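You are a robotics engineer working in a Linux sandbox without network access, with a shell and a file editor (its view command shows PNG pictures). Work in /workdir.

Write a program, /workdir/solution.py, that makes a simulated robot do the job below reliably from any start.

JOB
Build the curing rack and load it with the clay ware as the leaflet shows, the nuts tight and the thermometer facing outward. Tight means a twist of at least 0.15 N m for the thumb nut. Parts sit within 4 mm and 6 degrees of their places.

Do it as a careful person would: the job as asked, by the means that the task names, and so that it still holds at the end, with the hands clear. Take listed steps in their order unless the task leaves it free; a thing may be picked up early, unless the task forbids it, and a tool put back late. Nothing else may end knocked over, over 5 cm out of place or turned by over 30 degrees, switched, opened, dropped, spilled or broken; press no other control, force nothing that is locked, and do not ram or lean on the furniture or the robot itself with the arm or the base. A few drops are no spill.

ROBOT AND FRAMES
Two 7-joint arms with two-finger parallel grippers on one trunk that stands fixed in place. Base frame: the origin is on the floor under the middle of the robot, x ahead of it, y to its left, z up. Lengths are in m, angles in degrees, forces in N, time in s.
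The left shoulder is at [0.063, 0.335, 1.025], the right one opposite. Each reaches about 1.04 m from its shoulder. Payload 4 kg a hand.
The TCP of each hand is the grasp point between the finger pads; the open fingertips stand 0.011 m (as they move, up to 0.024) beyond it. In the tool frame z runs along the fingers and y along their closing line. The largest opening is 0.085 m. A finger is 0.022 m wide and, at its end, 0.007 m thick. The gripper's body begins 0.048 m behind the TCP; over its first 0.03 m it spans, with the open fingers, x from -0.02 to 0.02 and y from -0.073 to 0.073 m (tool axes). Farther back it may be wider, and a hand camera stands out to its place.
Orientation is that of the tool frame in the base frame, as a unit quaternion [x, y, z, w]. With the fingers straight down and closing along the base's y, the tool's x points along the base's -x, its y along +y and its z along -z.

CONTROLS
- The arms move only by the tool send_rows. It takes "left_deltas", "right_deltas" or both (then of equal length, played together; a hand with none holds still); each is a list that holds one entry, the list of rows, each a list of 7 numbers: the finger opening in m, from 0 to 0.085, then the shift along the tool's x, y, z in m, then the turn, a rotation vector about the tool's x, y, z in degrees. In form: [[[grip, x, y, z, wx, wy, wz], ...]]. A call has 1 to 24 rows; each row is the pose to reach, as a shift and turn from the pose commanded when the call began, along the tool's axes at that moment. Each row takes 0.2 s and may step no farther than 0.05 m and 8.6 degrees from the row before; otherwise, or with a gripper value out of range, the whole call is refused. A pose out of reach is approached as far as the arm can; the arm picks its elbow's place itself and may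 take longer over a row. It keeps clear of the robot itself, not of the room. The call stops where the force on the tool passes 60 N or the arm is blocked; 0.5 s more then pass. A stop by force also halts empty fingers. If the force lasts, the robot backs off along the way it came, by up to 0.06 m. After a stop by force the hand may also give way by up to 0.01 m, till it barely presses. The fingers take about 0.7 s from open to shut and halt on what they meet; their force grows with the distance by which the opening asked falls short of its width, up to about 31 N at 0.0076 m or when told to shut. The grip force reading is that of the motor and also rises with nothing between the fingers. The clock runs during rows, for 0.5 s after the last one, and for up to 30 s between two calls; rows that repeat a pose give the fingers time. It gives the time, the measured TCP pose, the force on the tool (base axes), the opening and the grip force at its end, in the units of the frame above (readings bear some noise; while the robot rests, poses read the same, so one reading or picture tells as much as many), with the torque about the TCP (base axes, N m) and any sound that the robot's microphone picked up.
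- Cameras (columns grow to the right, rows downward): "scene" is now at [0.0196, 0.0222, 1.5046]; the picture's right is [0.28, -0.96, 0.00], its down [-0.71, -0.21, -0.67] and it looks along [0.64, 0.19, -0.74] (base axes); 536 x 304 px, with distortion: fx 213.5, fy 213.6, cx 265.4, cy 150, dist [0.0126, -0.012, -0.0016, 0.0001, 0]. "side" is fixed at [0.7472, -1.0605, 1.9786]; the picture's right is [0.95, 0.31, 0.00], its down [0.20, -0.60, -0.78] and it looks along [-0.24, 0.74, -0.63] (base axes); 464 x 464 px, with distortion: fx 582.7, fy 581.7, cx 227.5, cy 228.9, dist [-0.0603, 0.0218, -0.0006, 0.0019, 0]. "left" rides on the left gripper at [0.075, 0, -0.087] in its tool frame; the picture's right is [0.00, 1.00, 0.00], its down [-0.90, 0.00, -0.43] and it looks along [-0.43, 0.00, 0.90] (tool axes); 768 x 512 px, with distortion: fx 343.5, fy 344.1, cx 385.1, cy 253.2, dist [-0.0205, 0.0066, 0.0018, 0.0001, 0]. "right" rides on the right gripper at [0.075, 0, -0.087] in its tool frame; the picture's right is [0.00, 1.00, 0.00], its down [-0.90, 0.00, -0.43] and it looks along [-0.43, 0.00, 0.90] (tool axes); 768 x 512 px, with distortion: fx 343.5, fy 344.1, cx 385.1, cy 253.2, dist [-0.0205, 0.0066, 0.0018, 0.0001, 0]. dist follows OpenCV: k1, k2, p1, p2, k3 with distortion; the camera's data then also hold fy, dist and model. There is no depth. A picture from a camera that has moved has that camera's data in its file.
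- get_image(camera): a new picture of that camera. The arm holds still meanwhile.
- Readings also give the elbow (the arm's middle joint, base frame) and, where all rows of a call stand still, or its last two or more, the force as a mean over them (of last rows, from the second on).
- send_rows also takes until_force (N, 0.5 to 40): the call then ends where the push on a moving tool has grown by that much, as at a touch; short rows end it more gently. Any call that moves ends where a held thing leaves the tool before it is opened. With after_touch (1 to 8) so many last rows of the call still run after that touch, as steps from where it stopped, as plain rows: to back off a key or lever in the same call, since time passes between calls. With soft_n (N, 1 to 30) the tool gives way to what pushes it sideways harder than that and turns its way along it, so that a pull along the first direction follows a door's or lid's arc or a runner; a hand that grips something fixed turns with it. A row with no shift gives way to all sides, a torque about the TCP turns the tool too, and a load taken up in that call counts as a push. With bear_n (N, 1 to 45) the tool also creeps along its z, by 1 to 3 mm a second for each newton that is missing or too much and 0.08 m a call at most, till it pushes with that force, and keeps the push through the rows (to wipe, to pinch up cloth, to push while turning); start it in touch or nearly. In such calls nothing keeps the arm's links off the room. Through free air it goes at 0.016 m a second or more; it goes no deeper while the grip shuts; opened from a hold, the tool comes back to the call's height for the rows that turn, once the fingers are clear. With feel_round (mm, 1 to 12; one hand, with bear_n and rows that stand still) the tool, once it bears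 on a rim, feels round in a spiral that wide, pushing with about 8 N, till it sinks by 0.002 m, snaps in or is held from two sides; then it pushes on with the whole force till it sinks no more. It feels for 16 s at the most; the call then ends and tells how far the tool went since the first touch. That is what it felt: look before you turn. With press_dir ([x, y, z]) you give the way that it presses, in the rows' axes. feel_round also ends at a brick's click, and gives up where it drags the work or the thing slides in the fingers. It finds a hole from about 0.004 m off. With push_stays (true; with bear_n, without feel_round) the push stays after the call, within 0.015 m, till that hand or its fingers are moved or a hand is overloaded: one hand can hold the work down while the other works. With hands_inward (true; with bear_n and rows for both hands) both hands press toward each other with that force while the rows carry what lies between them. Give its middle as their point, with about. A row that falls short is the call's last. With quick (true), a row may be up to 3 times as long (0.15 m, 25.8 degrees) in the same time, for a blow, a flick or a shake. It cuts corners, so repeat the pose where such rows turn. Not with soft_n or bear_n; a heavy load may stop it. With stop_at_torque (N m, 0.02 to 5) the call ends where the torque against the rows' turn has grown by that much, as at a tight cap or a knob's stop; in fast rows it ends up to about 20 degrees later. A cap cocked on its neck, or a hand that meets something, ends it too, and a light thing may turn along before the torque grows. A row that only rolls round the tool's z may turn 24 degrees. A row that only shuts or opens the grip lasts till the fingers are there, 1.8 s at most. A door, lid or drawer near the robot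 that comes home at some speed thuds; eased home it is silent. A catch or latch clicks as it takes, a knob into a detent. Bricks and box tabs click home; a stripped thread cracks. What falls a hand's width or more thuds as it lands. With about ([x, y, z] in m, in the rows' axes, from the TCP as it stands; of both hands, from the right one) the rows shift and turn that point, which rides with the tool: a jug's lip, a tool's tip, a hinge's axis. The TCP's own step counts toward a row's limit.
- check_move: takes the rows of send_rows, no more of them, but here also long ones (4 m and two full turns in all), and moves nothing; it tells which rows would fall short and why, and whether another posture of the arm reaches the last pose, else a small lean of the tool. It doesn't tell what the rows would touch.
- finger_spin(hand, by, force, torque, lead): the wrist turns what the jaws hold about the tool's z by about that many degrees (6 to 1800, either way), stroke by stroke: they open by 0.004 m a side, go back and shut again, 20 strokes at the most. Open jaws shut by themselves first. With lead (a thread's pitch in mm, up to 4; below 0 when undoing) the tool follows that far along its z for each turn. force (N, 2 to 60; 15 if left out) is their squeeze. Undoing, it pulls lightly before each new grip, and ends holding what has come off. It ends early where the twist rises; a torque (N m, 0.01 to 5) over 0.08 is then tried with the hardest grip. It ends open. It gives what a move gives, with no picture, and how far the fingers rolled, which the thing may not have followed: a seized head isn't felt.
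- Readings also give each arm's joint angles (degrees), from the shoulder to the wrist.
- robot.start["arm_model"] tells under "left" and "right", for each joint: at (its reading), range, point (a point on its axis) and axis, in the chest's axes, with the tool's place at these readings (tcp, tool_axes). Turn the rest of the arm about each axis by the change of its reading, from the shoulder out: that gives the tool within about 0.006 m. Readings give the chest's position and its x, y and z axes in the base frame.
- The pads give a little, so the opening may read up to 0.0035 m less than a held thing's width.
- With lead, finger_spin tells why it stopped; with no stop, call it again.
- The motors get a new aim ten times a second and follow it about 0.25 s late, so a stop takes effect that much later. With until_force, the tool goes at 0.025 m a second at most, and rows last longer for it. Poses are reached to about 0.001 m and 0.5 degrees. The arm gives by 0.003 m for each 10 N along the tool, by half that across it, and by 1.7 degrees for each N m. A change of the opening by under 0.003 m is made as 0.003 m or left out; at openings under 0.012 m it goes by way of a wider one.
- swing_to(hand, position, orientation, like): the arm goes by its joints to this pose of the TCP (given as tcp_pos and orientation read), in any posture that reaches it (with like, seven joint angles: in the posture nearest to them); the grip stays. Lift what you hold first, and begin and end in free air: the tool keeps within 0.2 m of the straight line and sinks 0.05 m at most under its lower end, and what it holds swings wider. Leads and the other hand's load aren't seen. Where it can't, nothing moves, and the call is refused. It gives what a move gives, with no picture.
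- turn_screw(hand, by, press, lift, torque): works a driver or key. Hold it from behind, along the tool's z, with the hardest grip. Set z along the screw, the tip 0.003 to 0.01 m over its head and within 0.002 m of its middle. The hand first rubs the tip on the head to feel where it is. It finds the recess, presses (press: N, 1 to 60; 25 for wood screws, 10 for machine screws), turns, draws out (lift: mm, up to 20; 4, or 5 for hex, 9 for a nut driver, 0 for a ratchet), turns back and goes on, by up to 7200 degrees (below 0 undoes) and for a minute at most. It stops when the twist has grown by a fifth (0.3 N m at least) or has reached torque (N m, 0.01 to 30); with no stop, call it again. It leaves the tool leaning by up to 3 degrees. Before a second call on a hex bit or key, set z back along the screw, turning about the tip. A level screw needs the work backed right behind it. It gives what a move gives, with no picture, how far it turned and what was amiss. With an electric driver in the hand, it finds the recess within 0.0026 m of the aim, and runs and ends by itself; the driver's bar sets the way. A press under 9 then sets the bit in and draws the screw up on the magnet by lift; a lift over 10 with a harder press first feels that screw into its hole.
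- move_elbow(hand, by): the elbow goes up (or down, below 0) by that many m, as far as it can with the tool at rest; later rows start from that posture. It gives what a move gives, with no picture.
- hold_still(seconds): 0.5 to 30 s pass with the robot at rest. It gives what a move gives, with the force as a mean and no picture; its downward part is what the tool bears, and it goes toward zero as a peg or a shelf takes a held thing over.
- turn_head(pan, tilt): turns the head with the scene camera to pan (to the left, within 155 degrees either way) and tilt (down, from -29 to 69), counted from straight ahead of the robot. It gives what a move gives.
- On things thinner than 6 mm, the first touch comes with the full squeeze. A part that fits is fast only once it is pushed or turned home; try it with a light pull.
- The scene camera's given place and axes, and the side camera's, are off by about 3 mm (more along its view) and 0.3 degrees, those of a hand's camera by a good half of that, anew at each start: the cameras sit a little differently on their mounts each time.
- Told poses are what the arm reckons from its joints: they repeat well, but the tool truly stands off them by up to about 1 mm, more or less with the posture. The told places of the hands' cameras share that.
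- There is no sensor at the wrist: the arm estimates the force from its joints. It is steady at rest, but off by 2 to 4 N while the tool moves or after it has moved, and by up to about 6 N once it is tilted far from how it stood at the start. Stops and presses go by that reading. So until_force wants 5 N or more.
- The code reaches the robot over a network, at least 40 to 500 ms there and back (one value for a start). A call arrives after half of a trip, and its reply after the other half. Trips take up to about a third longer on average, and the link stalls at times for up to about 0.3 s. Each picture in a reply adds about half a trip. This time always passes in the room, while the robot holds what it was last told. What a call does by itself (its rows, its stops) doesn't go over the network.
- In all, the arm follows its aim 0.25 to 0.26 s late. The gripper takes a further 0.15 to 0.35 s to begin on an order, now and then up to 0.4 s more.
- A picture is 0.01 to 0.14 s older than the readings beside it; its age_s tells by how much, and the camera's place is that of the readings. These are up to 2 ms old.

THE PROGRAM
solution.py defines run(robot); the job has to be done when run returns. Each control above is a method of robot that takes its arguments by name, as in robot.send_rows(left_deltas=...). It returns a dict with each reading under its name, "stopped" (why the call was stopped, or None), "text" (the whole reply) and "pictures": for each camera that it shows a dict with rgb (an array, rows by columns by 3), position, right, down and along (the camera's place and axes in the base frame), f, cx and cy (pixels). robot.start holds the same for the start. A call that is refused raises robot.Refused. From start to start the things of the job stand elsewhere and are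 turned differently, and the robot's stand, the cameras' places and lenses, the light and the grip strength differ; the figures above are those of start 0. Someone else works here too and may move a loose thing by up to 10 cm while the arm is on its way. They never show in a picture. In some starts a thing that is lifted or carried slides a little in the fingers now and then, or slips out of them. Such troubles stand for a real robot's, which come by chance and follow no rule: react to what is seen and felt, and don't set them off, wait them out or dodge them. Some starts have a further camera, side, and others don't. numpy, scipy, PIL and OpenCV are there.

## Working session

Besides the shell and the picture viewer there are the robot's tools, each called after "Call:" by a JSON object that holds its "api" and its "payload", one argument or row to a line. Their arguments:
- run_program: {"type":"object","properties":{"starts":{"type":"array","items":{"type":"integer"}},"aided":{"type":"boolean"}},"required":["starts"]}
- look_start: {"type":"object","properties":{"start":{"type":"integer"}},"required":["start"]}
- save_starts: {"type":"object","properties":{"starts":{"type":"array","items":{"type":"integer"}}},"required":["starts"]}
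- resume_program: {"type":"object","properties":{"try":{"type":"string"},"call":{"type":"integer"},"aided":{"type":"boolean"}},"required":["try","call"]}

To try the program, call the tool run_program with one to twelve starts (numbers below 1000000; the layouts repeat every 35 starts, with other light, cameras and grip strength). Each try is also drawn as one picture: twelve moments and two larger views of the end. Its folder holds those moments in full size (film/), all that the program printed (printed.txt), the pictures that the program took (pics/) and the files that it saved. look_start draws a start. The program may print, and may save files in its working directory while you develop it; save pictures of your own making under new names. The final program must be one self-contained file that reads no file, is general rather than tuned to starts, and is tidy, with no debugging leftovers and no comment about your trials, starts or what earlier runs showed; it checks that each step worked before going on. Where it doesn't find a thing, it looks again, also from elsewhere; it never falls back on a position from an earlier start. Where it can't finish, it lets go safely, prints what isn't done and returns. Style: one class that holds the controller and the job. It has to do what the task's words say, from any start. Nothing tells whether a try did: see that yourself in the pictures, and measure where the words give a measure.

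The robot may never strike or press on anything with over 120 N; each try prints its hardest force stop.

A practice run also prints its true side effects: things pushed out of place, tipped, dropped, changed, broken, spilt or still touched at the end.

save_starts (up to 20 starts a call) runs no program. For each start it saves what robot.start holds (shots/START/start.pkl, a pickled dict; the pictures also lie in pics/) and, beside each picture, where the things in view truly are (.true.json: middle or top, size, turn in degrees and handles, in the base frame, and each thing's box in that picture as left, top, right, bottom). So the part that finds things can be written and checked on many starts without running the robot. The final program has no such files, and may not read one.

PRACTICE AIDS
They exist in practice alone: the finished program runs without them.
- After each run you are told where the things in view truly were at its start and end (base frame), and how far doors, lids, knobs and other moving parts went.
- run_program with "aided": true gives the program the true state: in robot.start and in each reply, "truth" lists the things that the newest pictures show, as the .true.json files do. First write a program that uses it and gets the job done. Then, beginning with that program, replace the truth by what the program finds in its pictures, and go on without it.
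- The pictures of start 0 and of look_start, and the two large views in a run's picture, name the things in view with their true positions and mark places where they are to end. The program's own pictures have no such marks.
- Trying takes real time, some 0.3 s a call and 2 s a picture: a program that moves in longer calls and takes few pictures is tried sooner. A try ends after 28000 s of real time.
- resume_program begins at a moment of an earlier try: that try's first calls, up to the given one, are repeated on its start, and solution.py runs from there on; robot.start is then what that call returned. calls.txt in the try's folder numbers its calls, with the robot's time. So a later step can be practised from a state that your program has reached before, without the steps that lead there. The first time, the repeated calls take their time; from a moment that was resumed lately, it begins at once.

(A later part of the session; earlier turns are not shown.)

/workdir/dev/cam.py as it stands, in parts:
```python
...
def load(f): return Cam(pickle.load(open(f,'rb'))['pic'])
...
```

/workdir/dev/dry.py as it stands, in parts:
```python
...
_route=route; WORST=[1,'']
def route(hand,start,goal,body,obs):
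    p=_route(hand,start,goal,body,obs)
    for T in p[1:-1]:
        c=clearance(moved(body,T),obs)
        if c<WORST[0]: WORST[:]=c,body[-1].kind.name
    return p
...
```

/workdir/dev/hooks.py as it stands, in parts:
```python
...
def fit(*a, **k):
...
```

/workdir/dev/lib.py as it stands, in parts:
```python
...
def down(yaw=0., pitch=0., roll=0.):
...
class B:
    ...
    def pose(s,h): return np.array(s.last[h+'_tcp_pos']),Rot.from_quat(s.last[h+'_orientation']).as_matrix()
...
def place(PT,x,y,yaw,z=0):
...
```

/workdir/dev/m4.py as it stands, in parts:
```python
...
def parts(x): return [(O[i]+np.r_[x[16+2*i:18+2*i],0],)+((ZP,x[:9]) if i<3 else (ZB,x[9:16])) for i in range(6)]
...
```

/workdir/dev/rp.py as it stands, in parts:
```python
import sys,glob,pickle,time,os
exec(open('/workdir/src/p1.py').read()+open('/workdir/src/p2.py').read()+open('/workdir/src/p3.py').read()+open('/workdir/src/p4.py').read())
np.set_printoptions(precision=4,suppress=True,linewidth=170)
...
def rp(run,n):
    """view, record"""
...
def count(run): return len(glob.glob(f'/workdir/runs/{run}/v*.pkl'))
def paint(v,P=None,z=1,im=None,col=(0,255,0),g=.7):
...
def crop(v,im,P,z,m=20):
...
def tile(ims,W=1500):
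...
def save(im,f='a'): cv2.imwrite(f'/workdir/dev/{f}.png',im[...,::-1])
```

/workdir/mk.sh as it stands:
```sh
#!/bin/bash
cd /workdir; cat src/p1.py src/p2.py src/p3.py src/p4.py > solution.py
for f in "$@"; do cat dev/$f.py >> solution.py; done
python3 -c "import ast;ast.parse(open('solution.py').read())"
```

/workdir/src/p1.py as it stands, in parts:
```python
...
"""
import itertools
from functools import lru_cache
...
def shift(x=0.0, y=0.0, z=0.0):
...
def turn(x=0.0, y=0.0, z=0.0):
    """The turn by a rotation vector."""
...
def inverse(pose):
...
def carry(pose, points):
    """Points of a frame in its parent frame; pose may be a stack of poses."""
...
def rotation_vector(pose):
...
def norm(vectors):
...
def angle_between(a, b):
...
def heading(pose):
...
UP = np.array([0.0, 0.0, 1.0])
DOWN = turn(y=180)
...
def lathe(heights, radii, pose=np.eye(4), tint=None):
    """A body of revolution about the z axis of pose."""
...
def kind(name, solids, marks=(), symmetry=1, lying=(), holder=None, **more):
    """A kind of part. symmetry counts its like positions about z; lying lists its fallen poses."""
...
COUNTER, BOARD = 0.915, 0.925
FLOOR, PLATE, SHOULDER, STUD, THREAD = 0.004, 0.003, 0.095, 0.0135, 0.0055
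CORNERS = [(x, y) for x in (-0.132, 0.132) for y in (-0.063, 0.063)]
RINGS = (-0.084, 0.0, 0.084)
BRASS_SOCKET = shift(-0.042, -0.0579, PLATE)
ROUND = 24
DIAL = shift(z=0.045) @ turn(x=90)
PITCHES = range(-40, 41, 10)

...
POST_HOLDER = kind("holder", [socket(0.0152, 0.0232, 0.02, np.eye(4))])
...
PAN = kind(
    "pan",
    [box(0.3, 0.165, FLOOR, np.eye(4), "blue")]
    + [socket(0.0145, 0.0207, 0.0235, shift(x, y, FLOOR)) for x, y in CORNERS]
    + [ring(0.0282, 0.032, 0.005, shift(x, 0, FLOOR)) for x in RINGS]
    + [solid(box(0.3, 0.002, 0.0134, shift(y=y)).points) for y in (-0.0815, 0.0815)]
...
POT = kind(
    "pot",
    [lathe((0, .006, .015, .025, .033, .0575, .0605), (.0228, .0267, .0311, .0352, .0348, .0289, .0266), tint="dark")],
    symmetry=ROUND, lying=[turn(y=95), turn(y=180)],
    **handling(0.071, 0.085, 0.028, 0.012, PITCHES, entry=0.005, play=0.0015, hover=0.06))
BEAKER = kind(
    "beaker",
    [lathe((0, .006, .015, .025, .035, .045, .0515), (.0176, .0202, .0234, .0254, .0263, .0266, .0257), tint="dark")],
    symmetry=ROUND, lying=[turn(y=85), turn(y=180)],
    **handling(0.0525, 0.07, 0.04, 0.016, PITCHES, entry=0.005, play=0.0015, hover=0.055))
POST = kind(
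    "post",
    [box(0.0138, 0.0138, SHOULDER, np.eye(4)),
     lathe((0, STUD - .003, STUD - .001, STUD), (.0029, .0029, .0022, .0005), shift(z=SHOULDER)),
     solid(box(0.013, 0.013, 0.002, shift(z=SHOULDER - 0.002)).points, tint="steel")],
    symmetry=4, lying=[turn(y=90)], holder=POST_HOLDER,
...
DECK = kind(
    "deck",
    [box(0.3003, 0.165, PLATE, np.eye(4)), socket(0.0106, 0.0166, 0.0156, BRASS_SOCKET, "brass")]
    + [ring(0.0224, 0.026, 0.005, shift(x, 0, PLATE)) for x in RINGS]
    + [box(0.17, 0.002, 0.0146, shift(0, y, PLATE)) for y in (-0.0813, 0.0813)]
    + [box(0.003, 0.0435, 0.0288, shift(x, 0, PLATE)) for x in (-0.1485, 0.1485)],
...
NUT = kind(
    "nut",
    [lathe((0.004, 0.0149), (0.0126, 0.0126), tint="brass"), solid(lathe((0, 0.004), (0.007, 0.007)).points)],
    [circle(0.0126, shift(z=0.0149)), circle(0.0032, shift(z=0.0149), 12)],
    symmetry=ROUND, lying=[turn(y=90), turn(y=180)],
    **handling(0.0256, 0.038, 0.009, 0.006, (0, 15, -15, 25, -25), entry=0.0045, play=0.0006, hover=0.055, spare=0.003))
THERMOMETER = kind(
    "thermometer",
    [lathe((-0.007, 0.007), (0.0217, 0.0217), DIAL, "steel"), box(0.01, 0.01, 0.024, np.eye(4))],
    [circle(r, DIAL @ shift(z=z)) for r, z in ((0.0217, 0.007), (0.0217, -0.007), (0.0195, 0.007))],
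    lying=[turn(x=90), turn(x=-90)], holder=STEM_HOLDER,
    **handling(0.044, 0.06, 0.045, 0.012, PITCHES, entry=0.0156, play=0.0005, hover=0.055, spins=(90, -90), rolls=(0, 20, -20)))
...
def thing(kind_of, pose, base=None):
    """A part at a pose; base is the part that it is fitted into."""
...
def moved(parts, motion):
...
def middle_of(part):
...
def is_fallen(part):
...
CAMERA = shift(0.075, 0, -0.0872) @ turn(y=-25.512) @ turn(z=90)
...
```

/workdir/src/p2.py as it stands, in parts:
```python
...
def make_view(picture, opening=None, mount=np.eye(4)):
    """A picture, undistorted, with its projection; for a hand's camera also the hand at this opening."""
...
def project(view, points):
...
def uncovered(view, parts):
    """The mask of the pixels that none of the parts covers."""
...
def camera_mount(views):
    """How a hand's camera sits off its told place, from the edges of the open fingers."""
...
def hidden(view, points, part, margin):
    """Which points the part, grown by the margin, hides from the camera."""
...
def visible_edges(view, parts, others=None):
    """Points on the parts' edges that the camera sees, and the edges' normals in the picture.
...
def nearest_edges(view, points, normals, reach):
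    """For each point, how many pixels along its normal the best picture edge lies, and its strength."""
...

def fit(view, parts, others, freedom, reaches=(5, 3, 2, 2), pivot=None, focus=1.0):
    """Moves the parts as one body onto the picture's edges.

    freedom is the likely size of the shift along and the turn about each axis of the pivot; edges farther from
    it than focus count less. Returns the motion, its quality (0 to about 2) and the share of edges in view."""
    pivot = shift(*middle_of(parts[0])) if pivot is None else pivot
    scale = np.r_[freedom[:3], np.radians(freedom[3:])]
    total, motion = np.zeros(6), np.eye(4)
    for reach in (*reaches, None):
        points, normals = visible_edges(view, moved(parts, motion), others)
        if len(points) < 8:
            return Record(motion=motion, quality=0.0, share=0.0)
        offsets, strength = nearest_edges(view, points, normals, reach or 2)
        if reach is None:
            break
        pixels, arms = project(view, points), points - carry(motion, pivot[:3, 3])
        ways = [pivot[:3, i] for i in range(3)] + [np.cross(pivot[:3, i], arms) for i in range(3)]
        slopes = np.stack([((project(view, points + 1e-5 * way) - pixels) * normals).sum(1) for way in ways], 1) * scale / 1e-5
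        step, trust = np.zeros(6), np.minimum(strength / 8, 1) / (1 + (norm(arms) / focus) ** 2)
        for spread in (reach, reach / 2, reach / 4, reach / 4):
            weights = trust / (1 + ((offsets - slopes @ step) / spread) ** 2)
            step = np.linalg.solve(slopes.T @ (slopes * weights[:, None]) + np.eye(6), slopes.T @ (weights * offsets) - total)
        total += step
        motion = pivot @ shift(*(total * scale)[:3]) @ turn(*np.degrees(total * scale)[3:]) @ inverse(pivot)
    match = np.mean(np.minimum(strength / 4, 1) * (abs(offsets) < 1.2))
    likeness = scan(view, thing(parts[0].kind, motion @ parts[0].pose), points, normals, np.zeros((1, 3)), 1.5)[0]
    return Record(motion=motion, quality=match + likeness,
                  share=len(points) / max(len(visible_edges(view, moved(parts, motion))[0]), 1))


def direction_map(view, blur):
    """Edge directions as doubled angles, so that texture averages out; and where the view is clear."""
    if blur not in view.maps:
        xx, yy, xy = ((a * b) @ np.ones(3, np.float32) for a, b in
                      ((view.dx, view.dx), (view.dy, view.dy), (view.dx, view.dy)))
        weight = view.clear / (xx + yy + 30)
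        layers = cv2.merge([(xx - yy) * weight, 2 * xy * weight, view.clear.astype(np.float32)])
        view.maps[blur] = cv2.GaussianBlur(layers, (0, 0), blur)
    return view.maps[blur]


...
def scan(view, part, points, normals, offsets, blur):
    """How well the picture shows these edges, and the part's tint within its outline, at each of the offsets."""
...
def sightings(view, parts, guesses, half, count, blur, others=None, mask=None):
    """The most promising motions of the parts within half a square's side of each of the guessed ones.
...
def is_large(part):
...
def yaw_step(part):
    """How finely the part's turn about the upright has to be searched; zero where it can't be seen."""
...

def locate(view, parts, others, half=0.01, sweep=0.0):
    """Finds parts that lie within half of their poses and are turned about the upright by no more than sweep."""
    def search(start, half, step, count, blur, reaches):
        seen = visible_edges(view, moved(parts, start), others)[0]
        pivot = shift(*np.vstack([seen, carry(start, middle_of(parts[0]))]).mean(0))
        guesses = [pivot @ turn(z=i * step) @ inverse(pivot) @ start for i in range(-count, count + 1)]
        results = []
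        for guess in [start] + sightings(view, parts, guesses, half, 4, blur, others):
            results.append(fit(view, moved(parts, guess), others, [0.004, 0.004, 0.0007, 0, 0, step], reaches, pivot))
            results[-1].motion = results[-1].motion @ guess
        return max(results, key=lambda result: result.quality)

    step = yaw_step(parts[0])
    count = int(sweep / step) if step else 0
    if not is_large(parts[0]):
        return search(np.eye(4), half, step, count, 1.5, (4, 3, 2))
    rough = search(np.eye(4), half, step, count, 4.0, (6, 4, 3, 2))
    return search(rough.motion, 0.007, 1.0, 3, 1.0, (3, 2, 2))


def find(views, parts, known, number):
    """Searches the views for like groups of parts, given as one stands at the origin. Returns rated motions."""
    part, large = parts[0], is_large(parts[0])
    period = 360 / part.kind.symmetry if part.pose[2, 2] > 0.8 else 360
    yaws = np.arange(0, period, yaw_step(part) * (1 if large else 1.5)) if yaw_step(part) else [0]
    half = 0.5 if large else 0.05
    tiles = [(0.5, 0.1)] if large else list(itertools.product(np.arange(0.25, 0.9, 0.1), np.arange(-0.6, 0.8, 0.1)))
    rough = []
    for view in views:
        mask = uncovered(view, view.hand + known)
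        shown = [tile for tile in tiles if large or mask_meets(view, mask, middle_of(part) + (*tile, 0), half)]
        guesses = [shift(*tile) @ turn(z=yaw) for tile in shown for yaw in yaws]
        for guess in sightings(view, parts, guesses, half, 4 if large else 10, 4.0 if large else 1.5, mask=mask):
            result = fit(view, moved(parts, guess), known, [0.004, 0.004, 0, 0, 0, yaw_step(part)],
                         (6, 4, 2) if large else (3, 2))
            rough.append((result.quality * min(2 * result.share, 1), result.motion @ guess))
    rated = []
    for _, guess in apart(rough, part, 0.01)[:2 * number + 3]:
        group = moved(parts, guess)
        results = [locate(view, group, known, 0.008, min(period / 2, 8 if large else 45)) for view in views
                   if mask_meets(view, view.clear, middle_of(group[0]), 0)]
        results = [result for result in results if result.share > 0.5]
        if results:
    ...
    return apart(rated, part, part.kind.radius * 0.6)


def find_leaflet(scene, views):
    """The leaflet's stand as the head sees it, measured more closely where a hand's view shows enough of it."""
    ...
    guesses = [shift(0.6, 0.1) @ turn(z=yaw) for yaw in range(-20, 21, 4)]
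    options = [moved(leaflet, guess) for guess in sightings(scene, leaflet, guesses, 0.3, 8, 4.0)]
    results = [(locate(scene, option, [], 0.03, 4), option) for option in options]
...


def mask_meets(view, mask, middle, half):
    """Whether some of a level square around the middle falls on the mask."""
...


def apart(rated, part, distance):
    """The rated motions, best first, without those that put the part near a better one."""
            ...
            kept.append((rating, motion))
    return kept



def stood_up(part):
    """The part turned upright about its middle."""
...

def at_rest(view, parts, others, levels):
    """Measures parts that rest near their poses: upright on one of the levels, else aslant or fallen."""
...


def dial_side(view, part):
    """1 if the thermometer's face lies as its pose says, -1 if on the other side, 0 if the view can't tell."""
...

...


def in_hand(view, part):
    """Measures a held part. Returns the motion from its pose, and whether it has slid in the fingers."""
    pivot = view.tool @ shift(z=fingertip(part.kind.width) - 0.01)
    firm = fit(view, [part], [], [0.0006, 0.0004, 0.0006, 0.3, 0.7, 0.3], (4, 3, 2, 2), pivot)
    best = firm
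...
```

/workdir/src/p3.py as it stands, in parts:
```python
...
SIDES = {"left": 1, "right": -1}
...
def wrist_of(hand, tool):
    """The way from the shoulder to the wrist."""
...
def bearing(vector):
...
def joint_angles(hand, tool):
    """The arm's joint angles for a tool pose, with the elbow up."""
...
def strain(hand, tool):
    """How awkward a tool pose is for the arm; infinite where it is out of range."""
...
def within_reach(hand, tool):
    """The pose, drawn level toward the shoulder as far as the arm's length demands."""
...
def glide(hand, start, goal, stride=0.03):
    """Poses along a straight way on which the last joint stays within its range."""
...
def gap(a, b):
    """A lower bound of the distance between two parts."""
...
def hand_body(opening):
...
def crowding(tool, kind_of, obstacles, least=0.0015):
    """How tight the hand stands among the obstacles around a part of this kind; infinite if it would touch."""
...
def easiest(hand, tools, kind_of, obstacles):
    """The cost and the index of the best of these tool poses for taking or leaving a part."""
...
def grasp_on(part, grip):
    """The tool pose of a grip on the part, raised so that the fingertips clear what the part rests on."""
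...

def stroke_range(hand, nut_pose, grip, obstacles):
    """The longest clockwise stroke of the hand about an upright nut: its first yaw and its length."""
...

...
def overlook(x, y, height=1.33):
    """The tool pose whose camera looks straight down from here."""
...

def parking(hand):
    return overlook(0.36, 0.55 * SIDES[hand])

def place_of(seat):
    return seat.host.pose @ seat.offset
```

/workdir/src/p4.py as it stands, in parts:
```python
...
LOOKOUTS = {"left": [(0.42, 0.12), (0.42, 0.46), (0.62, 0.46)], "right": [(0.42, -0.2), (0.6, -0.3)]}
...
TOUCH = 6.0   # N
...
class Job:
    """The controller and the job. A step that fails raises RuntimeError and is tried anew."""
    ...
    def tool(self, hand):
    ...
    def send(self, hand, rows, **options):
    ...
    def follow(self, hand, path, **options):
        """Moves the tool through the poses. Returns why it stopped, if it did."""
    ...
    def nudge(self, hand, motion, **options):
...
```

```bash
cd /workdir/dev; export OMP_NUM_THREADS=1 OPENBLAS_NUM_THREADS=1; cat > w2.py <<'E'
from rp import *
import pickle
for h in SIDES: print(h,parking(h)[:3,3],joint_angles(h,parking(h)).round(),[joint_angles(h,overlook(*s)).round()[[1,3,5,6]] for s in LOOKOUTS[h]])
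for run in ('020_start0','020_start5','020_start20','020_start3'):
  for h in SIDES:
    last=None;out=[]
    for n in range(1,count(run)+1):
        d=pickle.load(open(f'/workdir/runs/{run}/v{n:03d}.pkl','rb')); j=np.array(d['state'][h+'_joint angles']);p=d['state'][h+'_tcp_pos']
        if last is None or abs(j[2]-last)>25: out.append(f"v{n}({p[0]:.2f},{p[1]:.2f}){j[1]:.0f}/{j[2]:.0f}/{j[6]:.0f}"); last=j[2]
    print(run[4:],h,' '.join(out))
E
python3 w2.py
```

```text
left [0.3299 0.55   1.219 ] [-58.  -7.   0.  87. -22.  86.  57.] [array([ -3.,  83.,  82., -47.]), array([-10.,  89.,  79.,  33.]), array([15., 62., 78., 18.])]
right [ 0.3299 -0.55    1.219 ] [-58.  -7.   0.  87. -22.  86.  57.] [array([-10.,  89.,  79., -33.]), array([ 9., 70., 75., -5.])]
start0 left v1(0.33,0.55)-7/1/57 v2(0.39,0.12)-30/-61/-2 v3(0.39,0.46)-10/-17/39 v7(0.48,-0.08)-44/-147/15 v12(0.33,0.55)18/-118/35 v22(0.33,0.00)-20/-147/8 v29(0.33,0.55)26/-120/21 v34(0.46,0.61)28/-27/22 v82(0.62,0.21)31/1/-43 v102(0.41,0.05)15/-32/9 v107(0.67,0.62)39/-4/27 v110(0.33,0.15)4/-30/-100 v117(0.43,0.48)-4/6/33 v118(0.48,0.18)20/-28/26 v126(0.33,0.55)-8/18/54 v130(0.33,-0.00)29/-58/-60 v133(0.54,0.31)25/-17/-160 v145(0.54,0.31)36/70/-127
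start0 right v1(0.33,-0.55)-7/3/57 v5(0.39,-0.20)-26/-50/6 v6(0.57,-0.30)-21/-102/20 v7(0.33,-0.55)-7/-32/63 v12(0.60,-0.13)43/-60/1 v22(0.33,-0.55)-8/15/54 v29(0.70,-0.13)41/-16/30 v34(0.33,-0.55)-23/54/26 v129(0.33,-0.00)21/20/-57 v130(0.33,-0.55)-43/45/-5 v148(0.54,-0.29)-33/128/-24
start5 left v1(0.33,0.55)-7/3/57 v2(0.39,0.12)-30/-61/-2 v3(0.39,0.46)-10/-19/40 v7(0.47,-0.06)-39/-148/17 v19(0.33,0.55)26/-120/21 v25(0.47,0.62)36/-70/10 v57(0.36,0.32)6/-44/-116 v68(0.33,0.55)-8/13/54 v72(0.33,-0.00)30/-60/-30 v75(0.62,0.30)37/-10/-156 v77(0.62,0.30)44/58/-130 v82(0.33,-0.00)22/-35/-19 v85(0.61,0.17)38/10/-152 v87(0.61,0.18)43/50/-138 v93(0.33,-0.00)20/-18/-11 v95(0.36,0.32)-1/13/-156 v99(0.33,0.55)-15/49/40 v107(0.47,0.08)25/1/-1 v119(0.33,0.55)-20/53/30 v125(0.51,-0.11)53/3/136 v126(0.33,0.55)-17/52/36 v132(0.33,0.00)18/-9/40
start5 right v1(0.33,-0.55)-7/2/57 v5(0.39,-0.20)-26/-49/6 v6(0.57,-0.30)-21/-102/20 v7(0.33,-0.55)-8/-31/63 v22(0.40,0.26)59/-72/110 v25(0.33,-0.55)47/-135/-11 v68(0.48,-0.26)37/-74/-28 v72(0.33,-0.55)48/-136/-12 v79(0.54,-0.26)32/-40/-10 v82(0.33,-0.55)-8/22/53 v92(0.33,-0.00)21/-11/-10 v93(0.33,-0.55)-19/52/33 v99(0.66,-0.26)43/-0/9 v102(0.35,0.20)49/-41/148 v107(0.33,-0.55)-22/55/29 v122(0.41,0.26)39/20/2 v125(0.33,-0.55)-39/48/1 v126(0.72,-0.26)-52/105/-38 v130(0.33,-0.00)-52/76/-8 v131(0.33,0.08)25/-2/33 v132(0.33,-0.55)-25/55/24
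start20 left v1(0.33,0.55)-7/1/57 v2(0.39,0.12)-30/-61/-2 v3(0.39,0.46)-10/-17/39 v27(0.67,-0.07)48/-42/21 v61(0.33,0.55)-14/46/42 v65(0.33,0.00)20/-24/-14 v68(0.54,0.15)28/18/-153 v75(0.54,0.15)39/70/-131 v121(0.45,-0.17)53/1/127 v122(0.33,0.55)-18/52/34 v124(0.45,-0.17)52/-2/128 v125(0.33,0.55)-21/53/30 v127(0.45,-0.17)52/2/130 v128(0.33,0.55)-17/51/36 v130(0.45,-0.17)53/-2/128 v131(0.33,0.55)-17/51/36 v133(0.45,-0.17)53/-2/129 v134(0.33,0.55)-19/53/33 v136(0.45,-0.17)53/-1/129 v137(0.33,0.55)-15/49/40 v139(0.50,-0.12)53/-2/-44 v140(0.33,0.55)-20/52/32 v142(0.45,-0.17)53/1/129 v143(0.33,0.55)-17/51/37
start20 right v1(0.33,-0.55)-7/4/56 v5(0.39,-0.20)-25/-50/5 v6(0.57,-0.30)-21/-102/20 v15(0.55,0.01)-42/-135/67 v61(0.52,-0.48)32/-43/-61 v64(0.33,-0.00)38/-70/-11 v65(0.33,-0.55)-7/3/57 v81(0.67,-0.09)57/-50/73 v89(0.64,-0.48)42/-4/-48 v92(0.43,0.09)45/-60/130 v98(0.70,-0.48)55/-15/24 v100(0.56,-0.14)38/-48/136 v121(0.33,-0.55)-7/-4/58 v127(0.33,-0.55)-8/22/53 v136(0.33,-0.55)-23/54/27 v138(0.57,-0.30)21/85/19 v139(0.33,-0.55)9/154/67 v140(0.62,-0.47)-25/128/6 v142(0.33,-0.55)10/154/68 v144(0.57,-0.30)-13/125/-12
start3 left v1(0.33,0.55)-7/4/56 v2(0.39,0.12)-30/-60/-2 v3(0.39,0.46)-10/-18/39 v44(0.41,-0.09)44/-57/18 v67(0.60,0.35)36/-29/-100 v73(0.33,0.55)-15/49/40 v77(0.33,-0.00)19/-9/96 v79(0.54,0.17)32/54/-138 v125(0.45,-0.16)52/-1/127 v126(0.33,0.55)-16/50/37
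start3 right v1(0.33,-0.55)-7/-0/57 v5(0.39,-0.20)-25/-50/6 v6(0.57,-0.30)-21/-102/20 v22(0.47,-0.04)-46/-132/67 v73(0.49,-0.42)29/0/-28 v76(0.33,0.00)30/-45/48 v77(0.33,-0.55)-9/31/50 v86(0.41,0.17)49/-27/147 v91(0.60,-0.41)35/20/-28 v94(0.53,-0.09)34/-32/146 v97(0.53,-0.09)46/-70/129 v99(0.66,-0.41)46/-21/-15 v101(0.40,-0.09)32/-76/129 v108(0.49,-0.34)15/-48/-18 v125(0.33,-0.55)-7/1/58 v126(0.58,-0.41)14/-27/5 v129(0.54,-0.11)30/-2/65
```

```bash
cd /workdir/dev; export OMP_NUM_THREADS=1 OPENBLAS_NUM_THREADS=1; cat > jumps.py <<'E'
"""things that moved between pictures while no hand was near"""
import pickle,glob,sys,numpy as np
for run in sorted(glob.glob(f'/workdir/runs/{sys.argv[1]}*')):
    last={};out=[]
    for f in sorted(glob.glob(run+'/v*.pkl')):
        d=pickle.load(open(f,'rb')); held=d['things'][d['load'][0]] if d.get('load') else None
        for t in d['truth']:
            c=np.array(t['centre']); L=last.setdefault(t['name'],[])
            if L and min(np.linalg.norm(c-x) for x in L)>0.006 and int(f[-7:-4])>6:
                mine=[p for n,p,b in d['things'] if np.linalg.norm(p[:2,3]-c[:2])<0.012]
                if not mine: out.append(f"{f[-8:-4]} {t['name'].split()[-1]}{t['centre']}T{t['tilt']}")
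            L.append(c)
    print(run.split('/')[-1],'; '.join(out[:8]))
E
python3 jumps.py 020; python3 jumps.py 019; cat > w3.py <<'E'
from rp import *
run='020_start43'
V=[rp(run,n) for n in range(2,7)]
d=V[0][1]
pics=[x[1].picture for x in V[:3]]
mount=camera_mount([make_view(p) for p in pics]); views=[make_view(p,0.085,mount) for p in pics]
T=[t for x in V for t in x[1].true if t.kind is POST]
print(sorted({tuple(t.t['centre']) for t in T}))
g=[thing(POST,shift(z=BOARD)),thing(POST_HOLDER,shift(z=BOARD))]
known=[t for t in V[1][1].true if t.kind in (PAN,DECK)]
for r,m in find(views,g,known,4): print(round(r,2),m[:3,3])
save(tile([paint(v) for v in views[1:]],1560))
E
python3 w3.py
```

```text
020_start0 v116 deck[0.573, 0.493, 0.941]T0
020_start14 v093 pan[0.473, 0.074, 0.944]T6; v093 post[0.548, -0.055, 0.974]T6; v093 post[0.423, -0.068, 0.974]T7; v093 post[0.523, 0.207, 1.0]T6; v093 post[0.398, 0.194, 1.0]T7; v093 pot[0.511, 0.108, 0.971]T106; v093 pot[0.528, -0.012, 0.961]T91; v093 pot[0.458, -0.023, 0.96]T6
020_start2 
020_start20 
020_start3 
020_start43 
020_start5 
020_start62 
019_start2 v057 post[0.546, 0.119, 0.973]T0; v068 post[0.456, 0.368, 0.947]T65
019_start20 
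019_start3 v058 post[0.514, -0.096, 0.947]T66
019_start5 v041 pot[0.245, 0.255, 1.218]T53; v071 pot[0.617, 0.214, 0.955]T85
[(0.495, 0.513, 0.979), (0.565, 0.513, 0.979), (0.635, 0.513, 0.979), (0.705, 0.513, 0.979)]
1.25 [ 0.6348  0.5135 -0.    ]
1.19 [0.4965 0.5143 0.    ]
1.12 [0.5659 0.514  0.0001]
0.94 [0.7062 0.5149 0.    ]
0.69 [0.4886 0.7493 0.    ]
0.58 [0.4832 0.7135 0.    ]
0.54 [0.4978 0.4482 0.    ]
0.5 [0.6721 0.1913 0.0001]
```

View /workdir/dev/a.png

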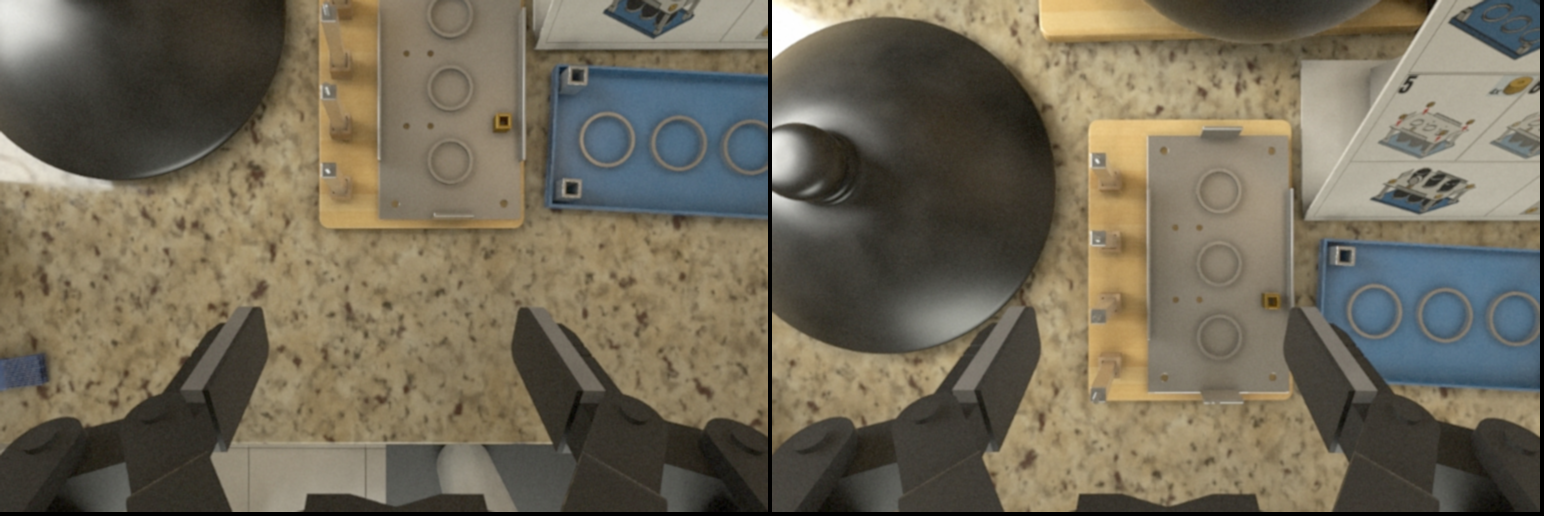

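```bash
cd /workdir/dev; export OMP_NUM_THREADS=1 OPENBLAS_NUM_THREADS=1; cat > w4.py <<'E'
from rp import *
import re
STUDK=kind("stud",[lathe((0,STUD-PLATE-.003,STUD-PLATE-.001,STUD-PLATE),(.0029,.0029,.0022,.0005))],symmetry=ROUND)
ims=[]
for s in (0,2,3,5,20,62):
    run=f'020_start{s}'; L=open(f'../runs/{run}/log.txt').read().split('\n')
    firsts=[];arm=False
    for l in L:
        if ' lift v' in l: arm=True
        if 'set_down' in l: arm=False
        m=re.search(r'measure_load v(\d+) nut',l)
        if m and arm: firsts.append(int(m.group(1))); arm=False
    for n in firsts:
        v,d=rp(run,n); deck=[p for p in d.parts if p.kind is DECK][0]; nut=d.parts[d.load[0]]
        nut.pose=v.tool@inverse(d.load[2])
        oth=[p for p in d.parts if p is not deck]
        r=locate(v,[deck],oth,0.012,4); deck.pose=r.motion@deck.pose
        c=min((deck.pose@shift(x,y,PLATE) for x,y in CORNERS),key=lambda p:norm(p[:2,3]-nut.pose[:2,3]))
        r=fit(v,[deck],oth,[0.002,0.002,0.0005,0,0,0.5],(2,2),shift(*c[:3,3]),0.05); c=r.motion@c
        st=thing(STUDK,c); r=locate(v,[st],[nut],0.002); s2=moved([st],r.motion)[0]
        print(s,n,(r.motion[:3,3]*1000).round(1),round(r.quality,2),round(r.share,2))
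        im=paint(v,None,5); im=paint(v,visible_edges(v,[s2],[nut])[0],5,im); im=paint(v,c[None,:3,3],5,im,(255,0,0))
        ims.append(crop(v,im,c[None,:3,3]+[0,0,.005],5,22))
save(tile(ims,1560))
E
python3 w4.py
```

```text
0 133 [-0.4  0.3 -0. ] 1.37 0.77
2 69 [-1.8  1.4 -0. ] 1.17 1.0
2 80 [-1.5  0.2 -0.1] 1.19 0.77
2 92 [-1.9 -0.  -0. ] 1.29 0.77
2 100 [ 1.4 -0.6  0. ] 0.93 0.77
3 79 [-1.6  1.6 -0.1] 1.53 0.77
3 86 [-0.6  1.1 -0. ] 1.52 0.62
3 94 [-1.4 -0.8  0. ] 0.98 1.0
3 101 [-0.6 -1.8 -0. ] 1.3 0.85
5 75 [-0.3  1.3 -0. ] 1.35 0.62
5 85 [-2.1 -1.6 -0. ] 1.33 0.69
5 95 [-0.8  1.5 -0. ] 1.47 0.77
5 102 [-1.1  0.9 -0. ] 1.49 0.62
20 68 [-2.4  1.8 -0. ] 1.54 0.77
20 81 [0. 0. 0.] 0.0 0.0
20 92 [-0.5 -1.3 -0. ] 1.18 0.92
20 100 [-1.3  0.1  0. ] 1.22 0.92
62 63 [-0.8  0.9 -0. ] 1.36 0.77
62 70 [-1.3  0.5  0. ] 1.24 0.77
62 78 [-1.7  0.2 -0. ] 1.45 0.92
62 86 [-1.3  0.4 -0. ] 1.2 1.0
```

View /workdir/dev/a.png

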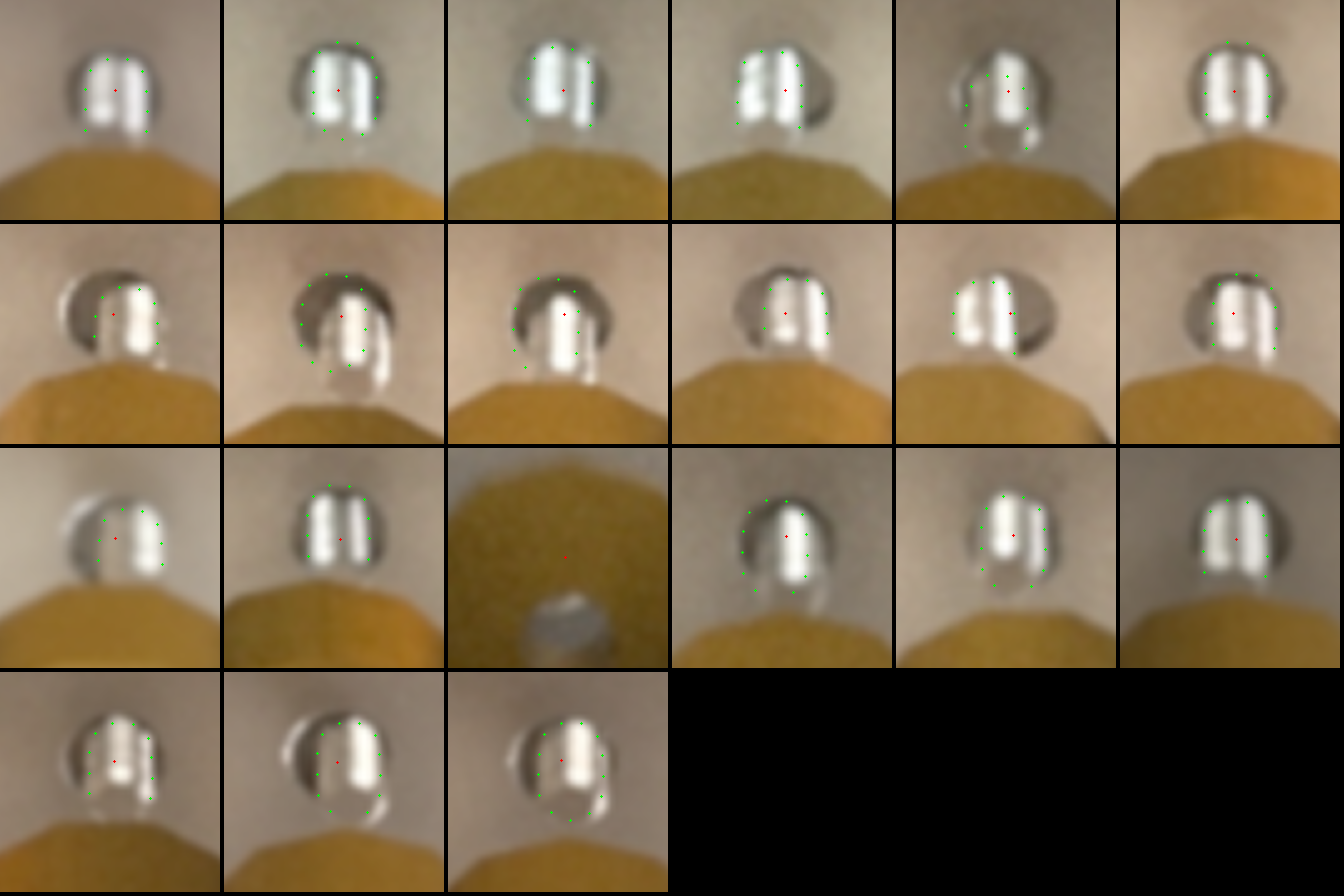

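```bash
cd /workdir; cat > dev/x2.py <<'E'

def build(self):
    seat = [s for s in self.seats if not s.part][0]
    nut, hand = self.load.part, self.load.hand
    s = self.state
    top = self.tool(hand)
    def peck(dx, dy):
        self.follow(hand, [shift(dx, dy) @ top])
        self.nudge(hand, shift(z=place_of(seat)[2, 3] - nut.pose[2, 3] - 0.004), until_force=TOUCH)
        return (nut.pose[2, 3] - place_of(seat)[2, 3]) * 1000
    def back():
        self.follow(hand, [shift(z=top[2, 3] - self.tool(hand)[2, 3]) @ self.tool(hand)])
    for dy in (-2.4, -1.2, 0, 1.2, 2.4):
        row = []
        for dx in (-2.4, -1.2, 0, 1.2, 2.4):
            row.append(round(peck(dx / 1000, dy / 1000), 1)); back()
        print(dy, row)
    for width in (5, 8):
        for dx, dy in ((3, 0), (0, 3), (-3, 0), (0, -3)):
            p = peck(dx / 1000, dy / 1000); t = s['clock']
            r = self.send(hand, [[0] * 7] * 3, bear_n=10, feel_round=width)
            tr = {t['name']: t['centre'] for t in self.robot.get_image(camera=hand)['truth'] if 'deck' in t['name']}
            print(width, dx, dy, round(p, 1), '->', round((nut.pose[2, 3] - place_of(seat)[2, 3]) * 1000, 1), ((self.tool(hand) - top)[:2, 3] * 1000).round(1), round(s['clock'] - t), r and r[30:70], tr); back()
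Job.build = build
E
python3 dev/mkres.py 020_start20 v074 x2
```

```text
resume at call 221
```

Call:
{"api": "resume_program", "payload": {
  "try": "020_start20",
  "call": 221,
  "aided": true
}}

```text
start 20: the program ran to its end; ended at 643 s after 120 calls; force stops 0; side effects: cure nut0 is still touched; picture: runs/024_start20/film.png
truly, at the start (base frame, m): blue oven pan middle [0.549, 0.005, 0.929], turned -61.0 degrees; upper deck middle [0.656, 0.303, 0.941], turned -2.0 degrees; square post middle [0.545, 0.432, 0.979], turned -92.0 degrees; square post middle [0.615, 0.429, 0.979], turned -92.0 degrees; square post middle [0.685, 0.427, 0.979], turned -92.0 degrees; square post middle [0.755, 0.425, 0.979], turned -92.0 degrees; little clay pot middle [0.535, -0.311, 0.955], turned -90.0 degrees; clay beaker middle [0.534, -0.405, 0.951], turned -90.0 degrees; little clay pot middle [0.639, -0.312, 0.955], turned -90.0 degrees; clay beaker middle [0.638, -0.406, 0.951], turned -90.0 degrees; little clay pot middle [0.743, -0.313, 0.955], turned -90.0 degrees; clay beaker middle [0.742, -0.407, 0.951], turned -90.0 degrees; oven thermometer middle [0.769, -0.473, 0.958], turned -90.0 degrees; thumb nut middle [0.524, -0.476, 0.932], turned -90.0 degrees; thumb nut middle [0.582, -0.477, 0.932], turned -90.0 degrees; thumb nut middle [0.64, -0.477, 0.932], turned -90.0 degrees
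truly, at the end (base frame, m): blue oven pan middle [0.545, 0.005, 0.929], turned -60.0 degrees; upper deck middle [0.546, 0.007, 1.03], turned -60.0 degrees; square post middle [0.666, -0.078, 0.973], turned -150.0 degrees; square post middle [0.556, -0.141, 0.973], turned -150.0 degrees; square post middle [0.534, 0.151, 0.973], turned -150.0 degrees; square post middle [0.425, 0.087, 0.973], turned -150.0 degrees; little clay pot middle [0.503, 0.076, 0.949], turned -30.0 degrees; clay beaker middle [0.534, -0.405, 0.951], turned -90.0 degrees; little clay pot middle [0.545, 0.005, 0.949], turned 15.0 degrees; clay beaker middle [0.638, -0.406, 0.951], turned -90.0 degrees; little clay pot middle [0.588, -0.069, 0.949], turned 165.0 degrees; clay beaker middle [0.742, -0.407, 0.951], turned -90.0 degrees; oven thermometer middle [0.769, -0.473, 0.958], turned -90.0 degrees; thumb nut middle [0.334, 0.55, 1.209], turned 91.0 degrees; thumb nut middle [0.582, -0.477, 0.932], turned -90.0 degrees; thumb nut middle [0.64, -0.477, 0.932], turned -90.0 degrees
-2.4 [np.float64(4.9), np.float64(4.8), np.float64(4.7), np.float64(4.3), np.float64(4.4)]
-1.2 [np.float64(4.3), np.float64(4.0), np.float64(0.3), np.float64(4.2), np.float64(4.1)]
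0 [np.float64(4.2), np.float64(3.3), np.float64(0.1), np.float64(-0.3), np.float64(4.2)]
1.2 [np.float64(4.0), np.float64(4.0), np.float64(3.8), np.float64(3.4), np.float64(3.4)]
2.4 [np.float64(2.8), np.float64(2.8), np.float64(2.7), np.float64(2.4), np.float64(2.6)]
5 3 0 2.2 -> -2.3 [-2.9 -1.5] 17 None {'upper deck': [0.549, 0.003, 1.03]}
5 0 3 1.5 -> -3.4 [-5.6 -0.6] 17 None {'upper deck': [0.547, 0.005, 1.03]}
5 -3 0 0.5 -> -4.5 [-9.1  1.3] 17 None {'upper deck': [0.546, 0.004, 1.03]}
5 0 -3 -0.1 -> -7.6 [ 5.9 -4.5] 12 it sank and bears again, or is held from {'upper deck': [0.546, 0.004, 1.03]}
8 3 0 -2.4 -> -7.5 [11.4  2.3] 17 None {'upper deck': [0.548, 0.003, 1.03]}
8 0 3 -1.9 -> -7.5 [4.5 1.8] 13 it sank and bears again, or is held from {'upper deck': [0.546, 0.005, 1.03]}
8 -3 0 -2.1 -> -7.4 [ 3.6 -2.5] 11 it sank and bears again, or is held from {'upper deck': [0.546, 0.005, 1.03]}
8 0 -3 -3.5 -> -7.6 [ 3.5 -5. ] 17 None {'upper deck': [0.546, 0.007, 1.03]}
end 642.9 pics 0 cpu 1
```

```bash
cd /workdir; cp -r src src_v2; python3 - <<'E'
import re
def sub(path,old,new,count=1):
    s=open(path).read()
    assert old in s,(path,old[:60])
    open(path,'w').write(s.replace(old,new) if count==0 else s.replace(old,new,count))
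def between(path,a,b,new):
    s=open(path).read(); i=s.index(a); j=s.index(b,i) if b else len(s)
    open(path,'w').write(s[:i]+new+s[j:])
p='src/p1.py'
sub(p,"PITCHES = range(-40, 41, 10)","PITCHES = (-90, *range(-40, 41, 10), 90)")
sub(p,"entry=0.0045, play=0.0006","entry=0.0045, play=0.0007")
p='src/p2.py'
between(p,"def fit(view,","def direction_map",'''def fit(views, parts, others, freedom, reaches=(5, 3, 2, 2), pivot=None, focus=1.0, start=np.eye(4)):
    """Moves the parts as one body onto the pictures' edges, beginning with the motion start.

    freedom is the likely size of the shift along and the turn about each axis of the pivot; edges farther from
    it than focus count less. Returns the motion, its quality (0 to about 2) and the share of edges in view."""
    def equations(view, reach):
        points, normals = visible_edges(view, moved(parts, motion), others)
        if len(points) < 8:
            return np.zeros((0, 8))
        offsets, strength = nearest_edges(view, points, normals, reach)
        pixels, arms = project(view, points), points - centre
        ways = [pivot[:3, i] for i in range(3)] + [np.cross(pivot[:3, i], arms) for i in range(3)]
        slopes = np.stack([((project(view, points + 1e-5 * way) - pixels) * normals).sum(1) for way in ways], 1)
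        return np.c_[slopes * scale / 1e-5, offsets, np.minimum(strength / 8, 1) / (1 + (norm(arms) / focus) ** 2)]

    def rating(view):
        group = moved(parts, motion)
        points, normals = visible_edges(view, group, others)
        if len(points) < 8:
            return 0.0, 0.0
        offsets, strength = nearest_edges(view, points, normals, 2)
        match = np.mean(np.minimum(strength / 4, 1) * (abs(offsets) < 1.2))
        likeness = scan(view, group[0], points, normals, np.zeros((1, 3)), 1.5)[0]
        return match + likeness, len(points) / max(len(visible_edges(view, group)[0]), 1)

    pivot = shift(*carry(start, middle_of(parts[0]))[0]) if pivot is None else pivot
    scale = np.r_[freedom[:3], np.radians(freedom[3:])]
    total, motion = np.zeros(6), start
    for reach in reaches:
        centre = carry(motion @ inverse(start), pivot[:3, 3])
        rows = np.vstack([equations(view, reach) for view in views])
        if not len(rows):
            break
        slopes, offsets, trust, step = rows[:, :6], rows[:, 6], rows[:, 7], np.zeros(6)
        for spread in (reach, reach / 2, reach / 4, reach / 4):
            weights = trust / (1 + ((offsets - slopes @ step) / spread) ** 2)
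            step = np.linalg.solve(slopes.T @ (slopes * weights[:, None]) + np.eye(6), slopes.T @ (weights * offsets) - total)
        total += step
        motion = pivot @ shift(*(total * scale)[:3]) @ turn(*np.degrees(total * scale)[3:]) @ inverse(pivot) @ start
    quality, share = np.mean([rating(view) for view in views], 0)
    return Record(motion=motion, quality=quality, share=share)


def best_of(results):
    return max(results, key=lambda result: result.quality)


''')
between(p,"def locate(view","def find(views",'''def locate(view, parts, others, half=0.01, sweep=0.0, start=np.eye(4)):
    """Finds parts that lie within half of where start puts them, turned about the upright by no more than sweep."""
    def search(start, half, step, count, blur, reaches):
        seen = visible_edges(view, moved(parts, start), others)[0]
        pivot = shift(*np.vstack([seen, carry(start, middle_of(parts[0]))]).mean(0))
        guesses = [pivot @ turn(z=i * step) @ inverse(pivot) @ start for i in range(-count, count + 1)]
        return best_of(fit([view], parts, others, [0.004, 0.004, 0.0007, 0, 0, step], reaches, pivot, start=guess)
                       for guess in [start] + sightings(view, parts, guesses, half, 4, blur, others))

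    step = yaw_step(parts[0])
    count = int(sweep / step) if step else 0
    if not is_large(parts[0]):
        return search(start, half, step, count, 1.5, (4, 3, 2))
    return search(search(start, half, step, count, 4.0, (6, 4, 3, 2)).motion, 0.007, 1.0, 3, 1.0, (3, 2, 2))


''')
between(p,"def find(views","def find_leaflet",'''def find(views, parts, known, number, backdrop=()):
    """Searches the views for like groups of parts, given as one rests at the origin. Returns rated motions.

    Places are left out where known things are seen, except those of the backdrop's kinds."""
    part, large = parts[0], is_large(parts[0])
    period = 360 / part.kind.symmetry if abs(part.pose[2, 2]) > 0.8 else 360
    yaws = np.arange(0, period, yaw_step(part) * (1 if large else 1.5)) if yaw_step(part) else [0]
    half = 0.5 if large else 0.05
    tiles = [(0.5, 0.1)] if large else list(itertools.product(np.arange(0.25, 0.9, 0.1), np.arange(-0.6, 0.8, 0.1)))
    rough = []
    for view in views:
        mask = uncovered(view, view.hand + [other for other in known if all(other.kind is not one for one in backdrop)])
        shown = [tile for tile in tiles if large or mask_meets(view, mask, middle_of(part) + (*tile, 0), half)]
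        guesses = [shift(*tile) @ turn(z=yaw) for tile in shown for yaw in yaws]
        for guess in sightings(view, parts, guesses, half, 4 if large else 10, 4.0 if large else 1.5, mask=mask) if shown else []:
            result = fit([view], parts, known, [0.004, 0.004, 0, 0, 0, yaw_step(part)], (6, 4, 2) if large else (3, 2), start=guess)
            rough.append((result.quality * min(2 * result.share, 1), result.motion))
    rated = []
    for _, guess in apart(rough, part, 0.01)[:2 * number + 3]:
        results = [locate(view, parts, known, 0.008, min(period / 2, 8 if large else 45), guess) for view in views
                   if mask_meets(view, view.clear, carry(guess, middle_of(part))[0], 0)]
        results = [result for result in results if result.share > 0.5]
        if results:
            rated.append((sum(result.quality for result in results) / (len(results) + 0.2), best_of(results).motion))
    return apart(rated, part, part.kind.radius * 0.6)


''')
between(p,"    options = [moved(leaflet","def mask_meets",'''    motion = best_of(locate(scene, leaflet, [], 0.03, 4, guess)
                     for guess in sightings(scene, leaflet, guesses, 0.3, 8, 4.0)).motion
    for view in views:
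        result = fit([view], leaflet, [], [0.008, 0.008, 0, 0, 0, 1.5], (12, 8, 4, 2), start=motion)
        if result.share > 0.2 and result.quality > 1.2:
            motion = result.motion
    return moved(leaflet, motion)


''')
sub(p,"    return kept\n\n\n\ndef stood_up","    return kept\n\n\ndef stood_up")
between(p,"def at_rest(view","def dial_side",'''def at_rest(views, parts, others, levels):
    """Measures parts that rest near their poses: upright on one of the levels, else aslant or fallen."""
    part, view, sweep = parts[0], views[-1], yaw_step(parts[0])
    sight, upright = middle_of(part) - view.eye, stood_up(part).pose
    starts = [np.eye(4)] if is_fallen(part) else \\
        [shift(*(sight * (level - upright[2, 3]) / sight[2])) @ upright @ inverse(part.pose) for level in levels]
    results = [locate(view, parts, others, 0.012, sweep, start) for start in starts]
    if len(views) > 1:
        results = [fit(views, parts, others, [0.002, 0.002, 0.0007, 0, 0, sweep / 4], start=one.motion) for one in results]
    best = best_of(results)
    if is_fallen(part) or not part.kind.holder:
        free = best_of(fit(views, parts, others, [0.004, 0.004, 0.008, 8, 8, sweep], (6, 5, 4, 3, 2, 2), start=start)
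                       for start in (best.motion, np.eye(4)))
        lean = np.radians(angle_between((free.motion @ part.pose)[:3, 2], UP)) * part.kind.radius
        if lean > (0.004 if is_large(part) else 0.007) and free.quality > best.quality + 0.05:
            return free
    return best


''')
between(p,"    firm = fit(view, [part]",None,'''    firm = fit([view], [part], [], [0.0006, 0.0004, 0.0006, 0.3, 0.7, 0.3], (4, 3, 2, 2), pivot)
    slips = itertools.product((0, 0.003, 0.006, 0.01), (0, -3, 3) if is_large(part) else (0, -6, 6, -14, 14))
    loose = best_of(fit([view], [part], [], [0.002, 0.0004, 0.002, 0.5, 3, 1], (8, 5, 3, 2, 2), pivot,
                        start=shift(z=-drop) @ pivot @ turn(y=pitch) @ inverse(pivot)) for drop, pitch in slips)
    slid = loose.quality > firm.quality + 0.25
    return (loose if slid else firm).motion, slid


''')
p='src/p3.py'
between(p,"def stroke_range","def route",'''def plan_strokes(hand, nut_pose, grip, obstacles):
    """The best clockwise stroke of the hand about an upright nut: its cost, its first yaw and its length."""
    yaws = np.arange(0, -360, -10)
    tools = [nut_pose @ turn(z=yaw) @ grip for yaw in yaws]
    costs = [strain(hand, tool) for tool in tools]
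    costs = 2 * [cost if cost == np.inf else cost + crowding(tool, NUT, obstacles) for cost, tool in zip(costs, tools)]
    slanted = angle_between(grip[:3, 2], -UP) > 4
    return min((max(costs[i:i + steps + 1]) + 90 / steps - 5 + 3 * slanted, yaws[i], 10 * steps)
               for i in range(36) for steps in range(9, 19))


def plan_release(hand, kind_of, grip, goal, obstacles, onto_stud=False):
    """The cost of leaving a part in this grip at the goal, and the best of its like positions there."""
    if onto_stud:
        cost, yaw, _ = plan_strokes(hand, goal @ shift(z=-THREAD), grip, obstacles)
        return cost, turn(z=yaw)
    cost, i = easiest(hand, [goal @ spin @ grip for spin in kind_of.spins], kind_of, obstacles)
    return cost, kind_of.spins[i]


''')
between(p,"def parking","def place_of",'''def viewpoints(hand, part):
    """Tool poses all around a part, from which the hand's camera sees it closely."""
    middle, distance = middle_of(part), 0.07 + min(part.kind.radius, 0.1)
    outward = bearing(wrist_of(hand, shift(*middle) @ DOWN))
    return [shift(*middle) @ turn(z=outward) @ turn(y=-lean) @ turn(z=yaw) @ shift(z=distance) @ DOWN
            for lean in (0, 20, 40) for yaw in range(0, 360, 20)]


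def aloft(hand, tool):
    """The pose raised above everything on the counter."""
    return within_reach(hand, shift(z=max(1.2 - tool[2, 3], 0)) @ tool)


def parking(hand):
    return shift(0.45, 0.6 * SIDES[hand], 1.2) @ turn(z=180 + 35 * SIDES[hand]) @ DOWN


''')
E
cat > src/p4.py <<'E'
# ------------------------------------------------------------------------ job

LOOKOUTS = {"left": [(0.42, 0.12), (0.42, 0.46), (0.62, 0.46)], "right": [(0.42, -0.2), (0.6, -0.3)]}
STOCK = [(PAN, 1, "left"), (DECK, 1, "left"), (POT, 3, "right"), (BEAKER, 3, "right"), (NUT, 4, "right"),
         (POST, 4, "left"), (THERMOMETER, 1, "right")]
LIKELY, SURE = 0.75, 0.95  # qualities of a fit: worth a closer look, and seen for certain
TOUCH = 6.0                # N
FIRM, TIGHT = 0.07, 0.15   # N m
LEAD = 0.001 / 360         # how far a nut sinks for each degree


class Job:
    """The controller and the job. A step that fails raises RuntimeError and is tried anew."""

    def __init__(self, robot):
        self.robot, self.state = robot, dict(robot.start)
        self.opening = {hand: 0.085 for hand in SIDES}
        self.mount = {hand: np.eye(4) for hand in SIDES}
        self.things, self.seats, self.load = [], [], None

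    # -------------------------------------------------------------- controller

    def order(self, control, **arguments):
        """Calls a control and keeps its readings. Returns why it stopped, if it did."""
        try:
            reply = getattr(self.robot, control)(**arguments)
        except self.robot.Refused as refusal:
            raise RuntimeError(f"{control} was refused: {refusal}") from refusal
        self.state.update(reply)
        if self.load:
            self.load.part.pose = self.tool(self.load.hand) @ inverse(self.load.grip)
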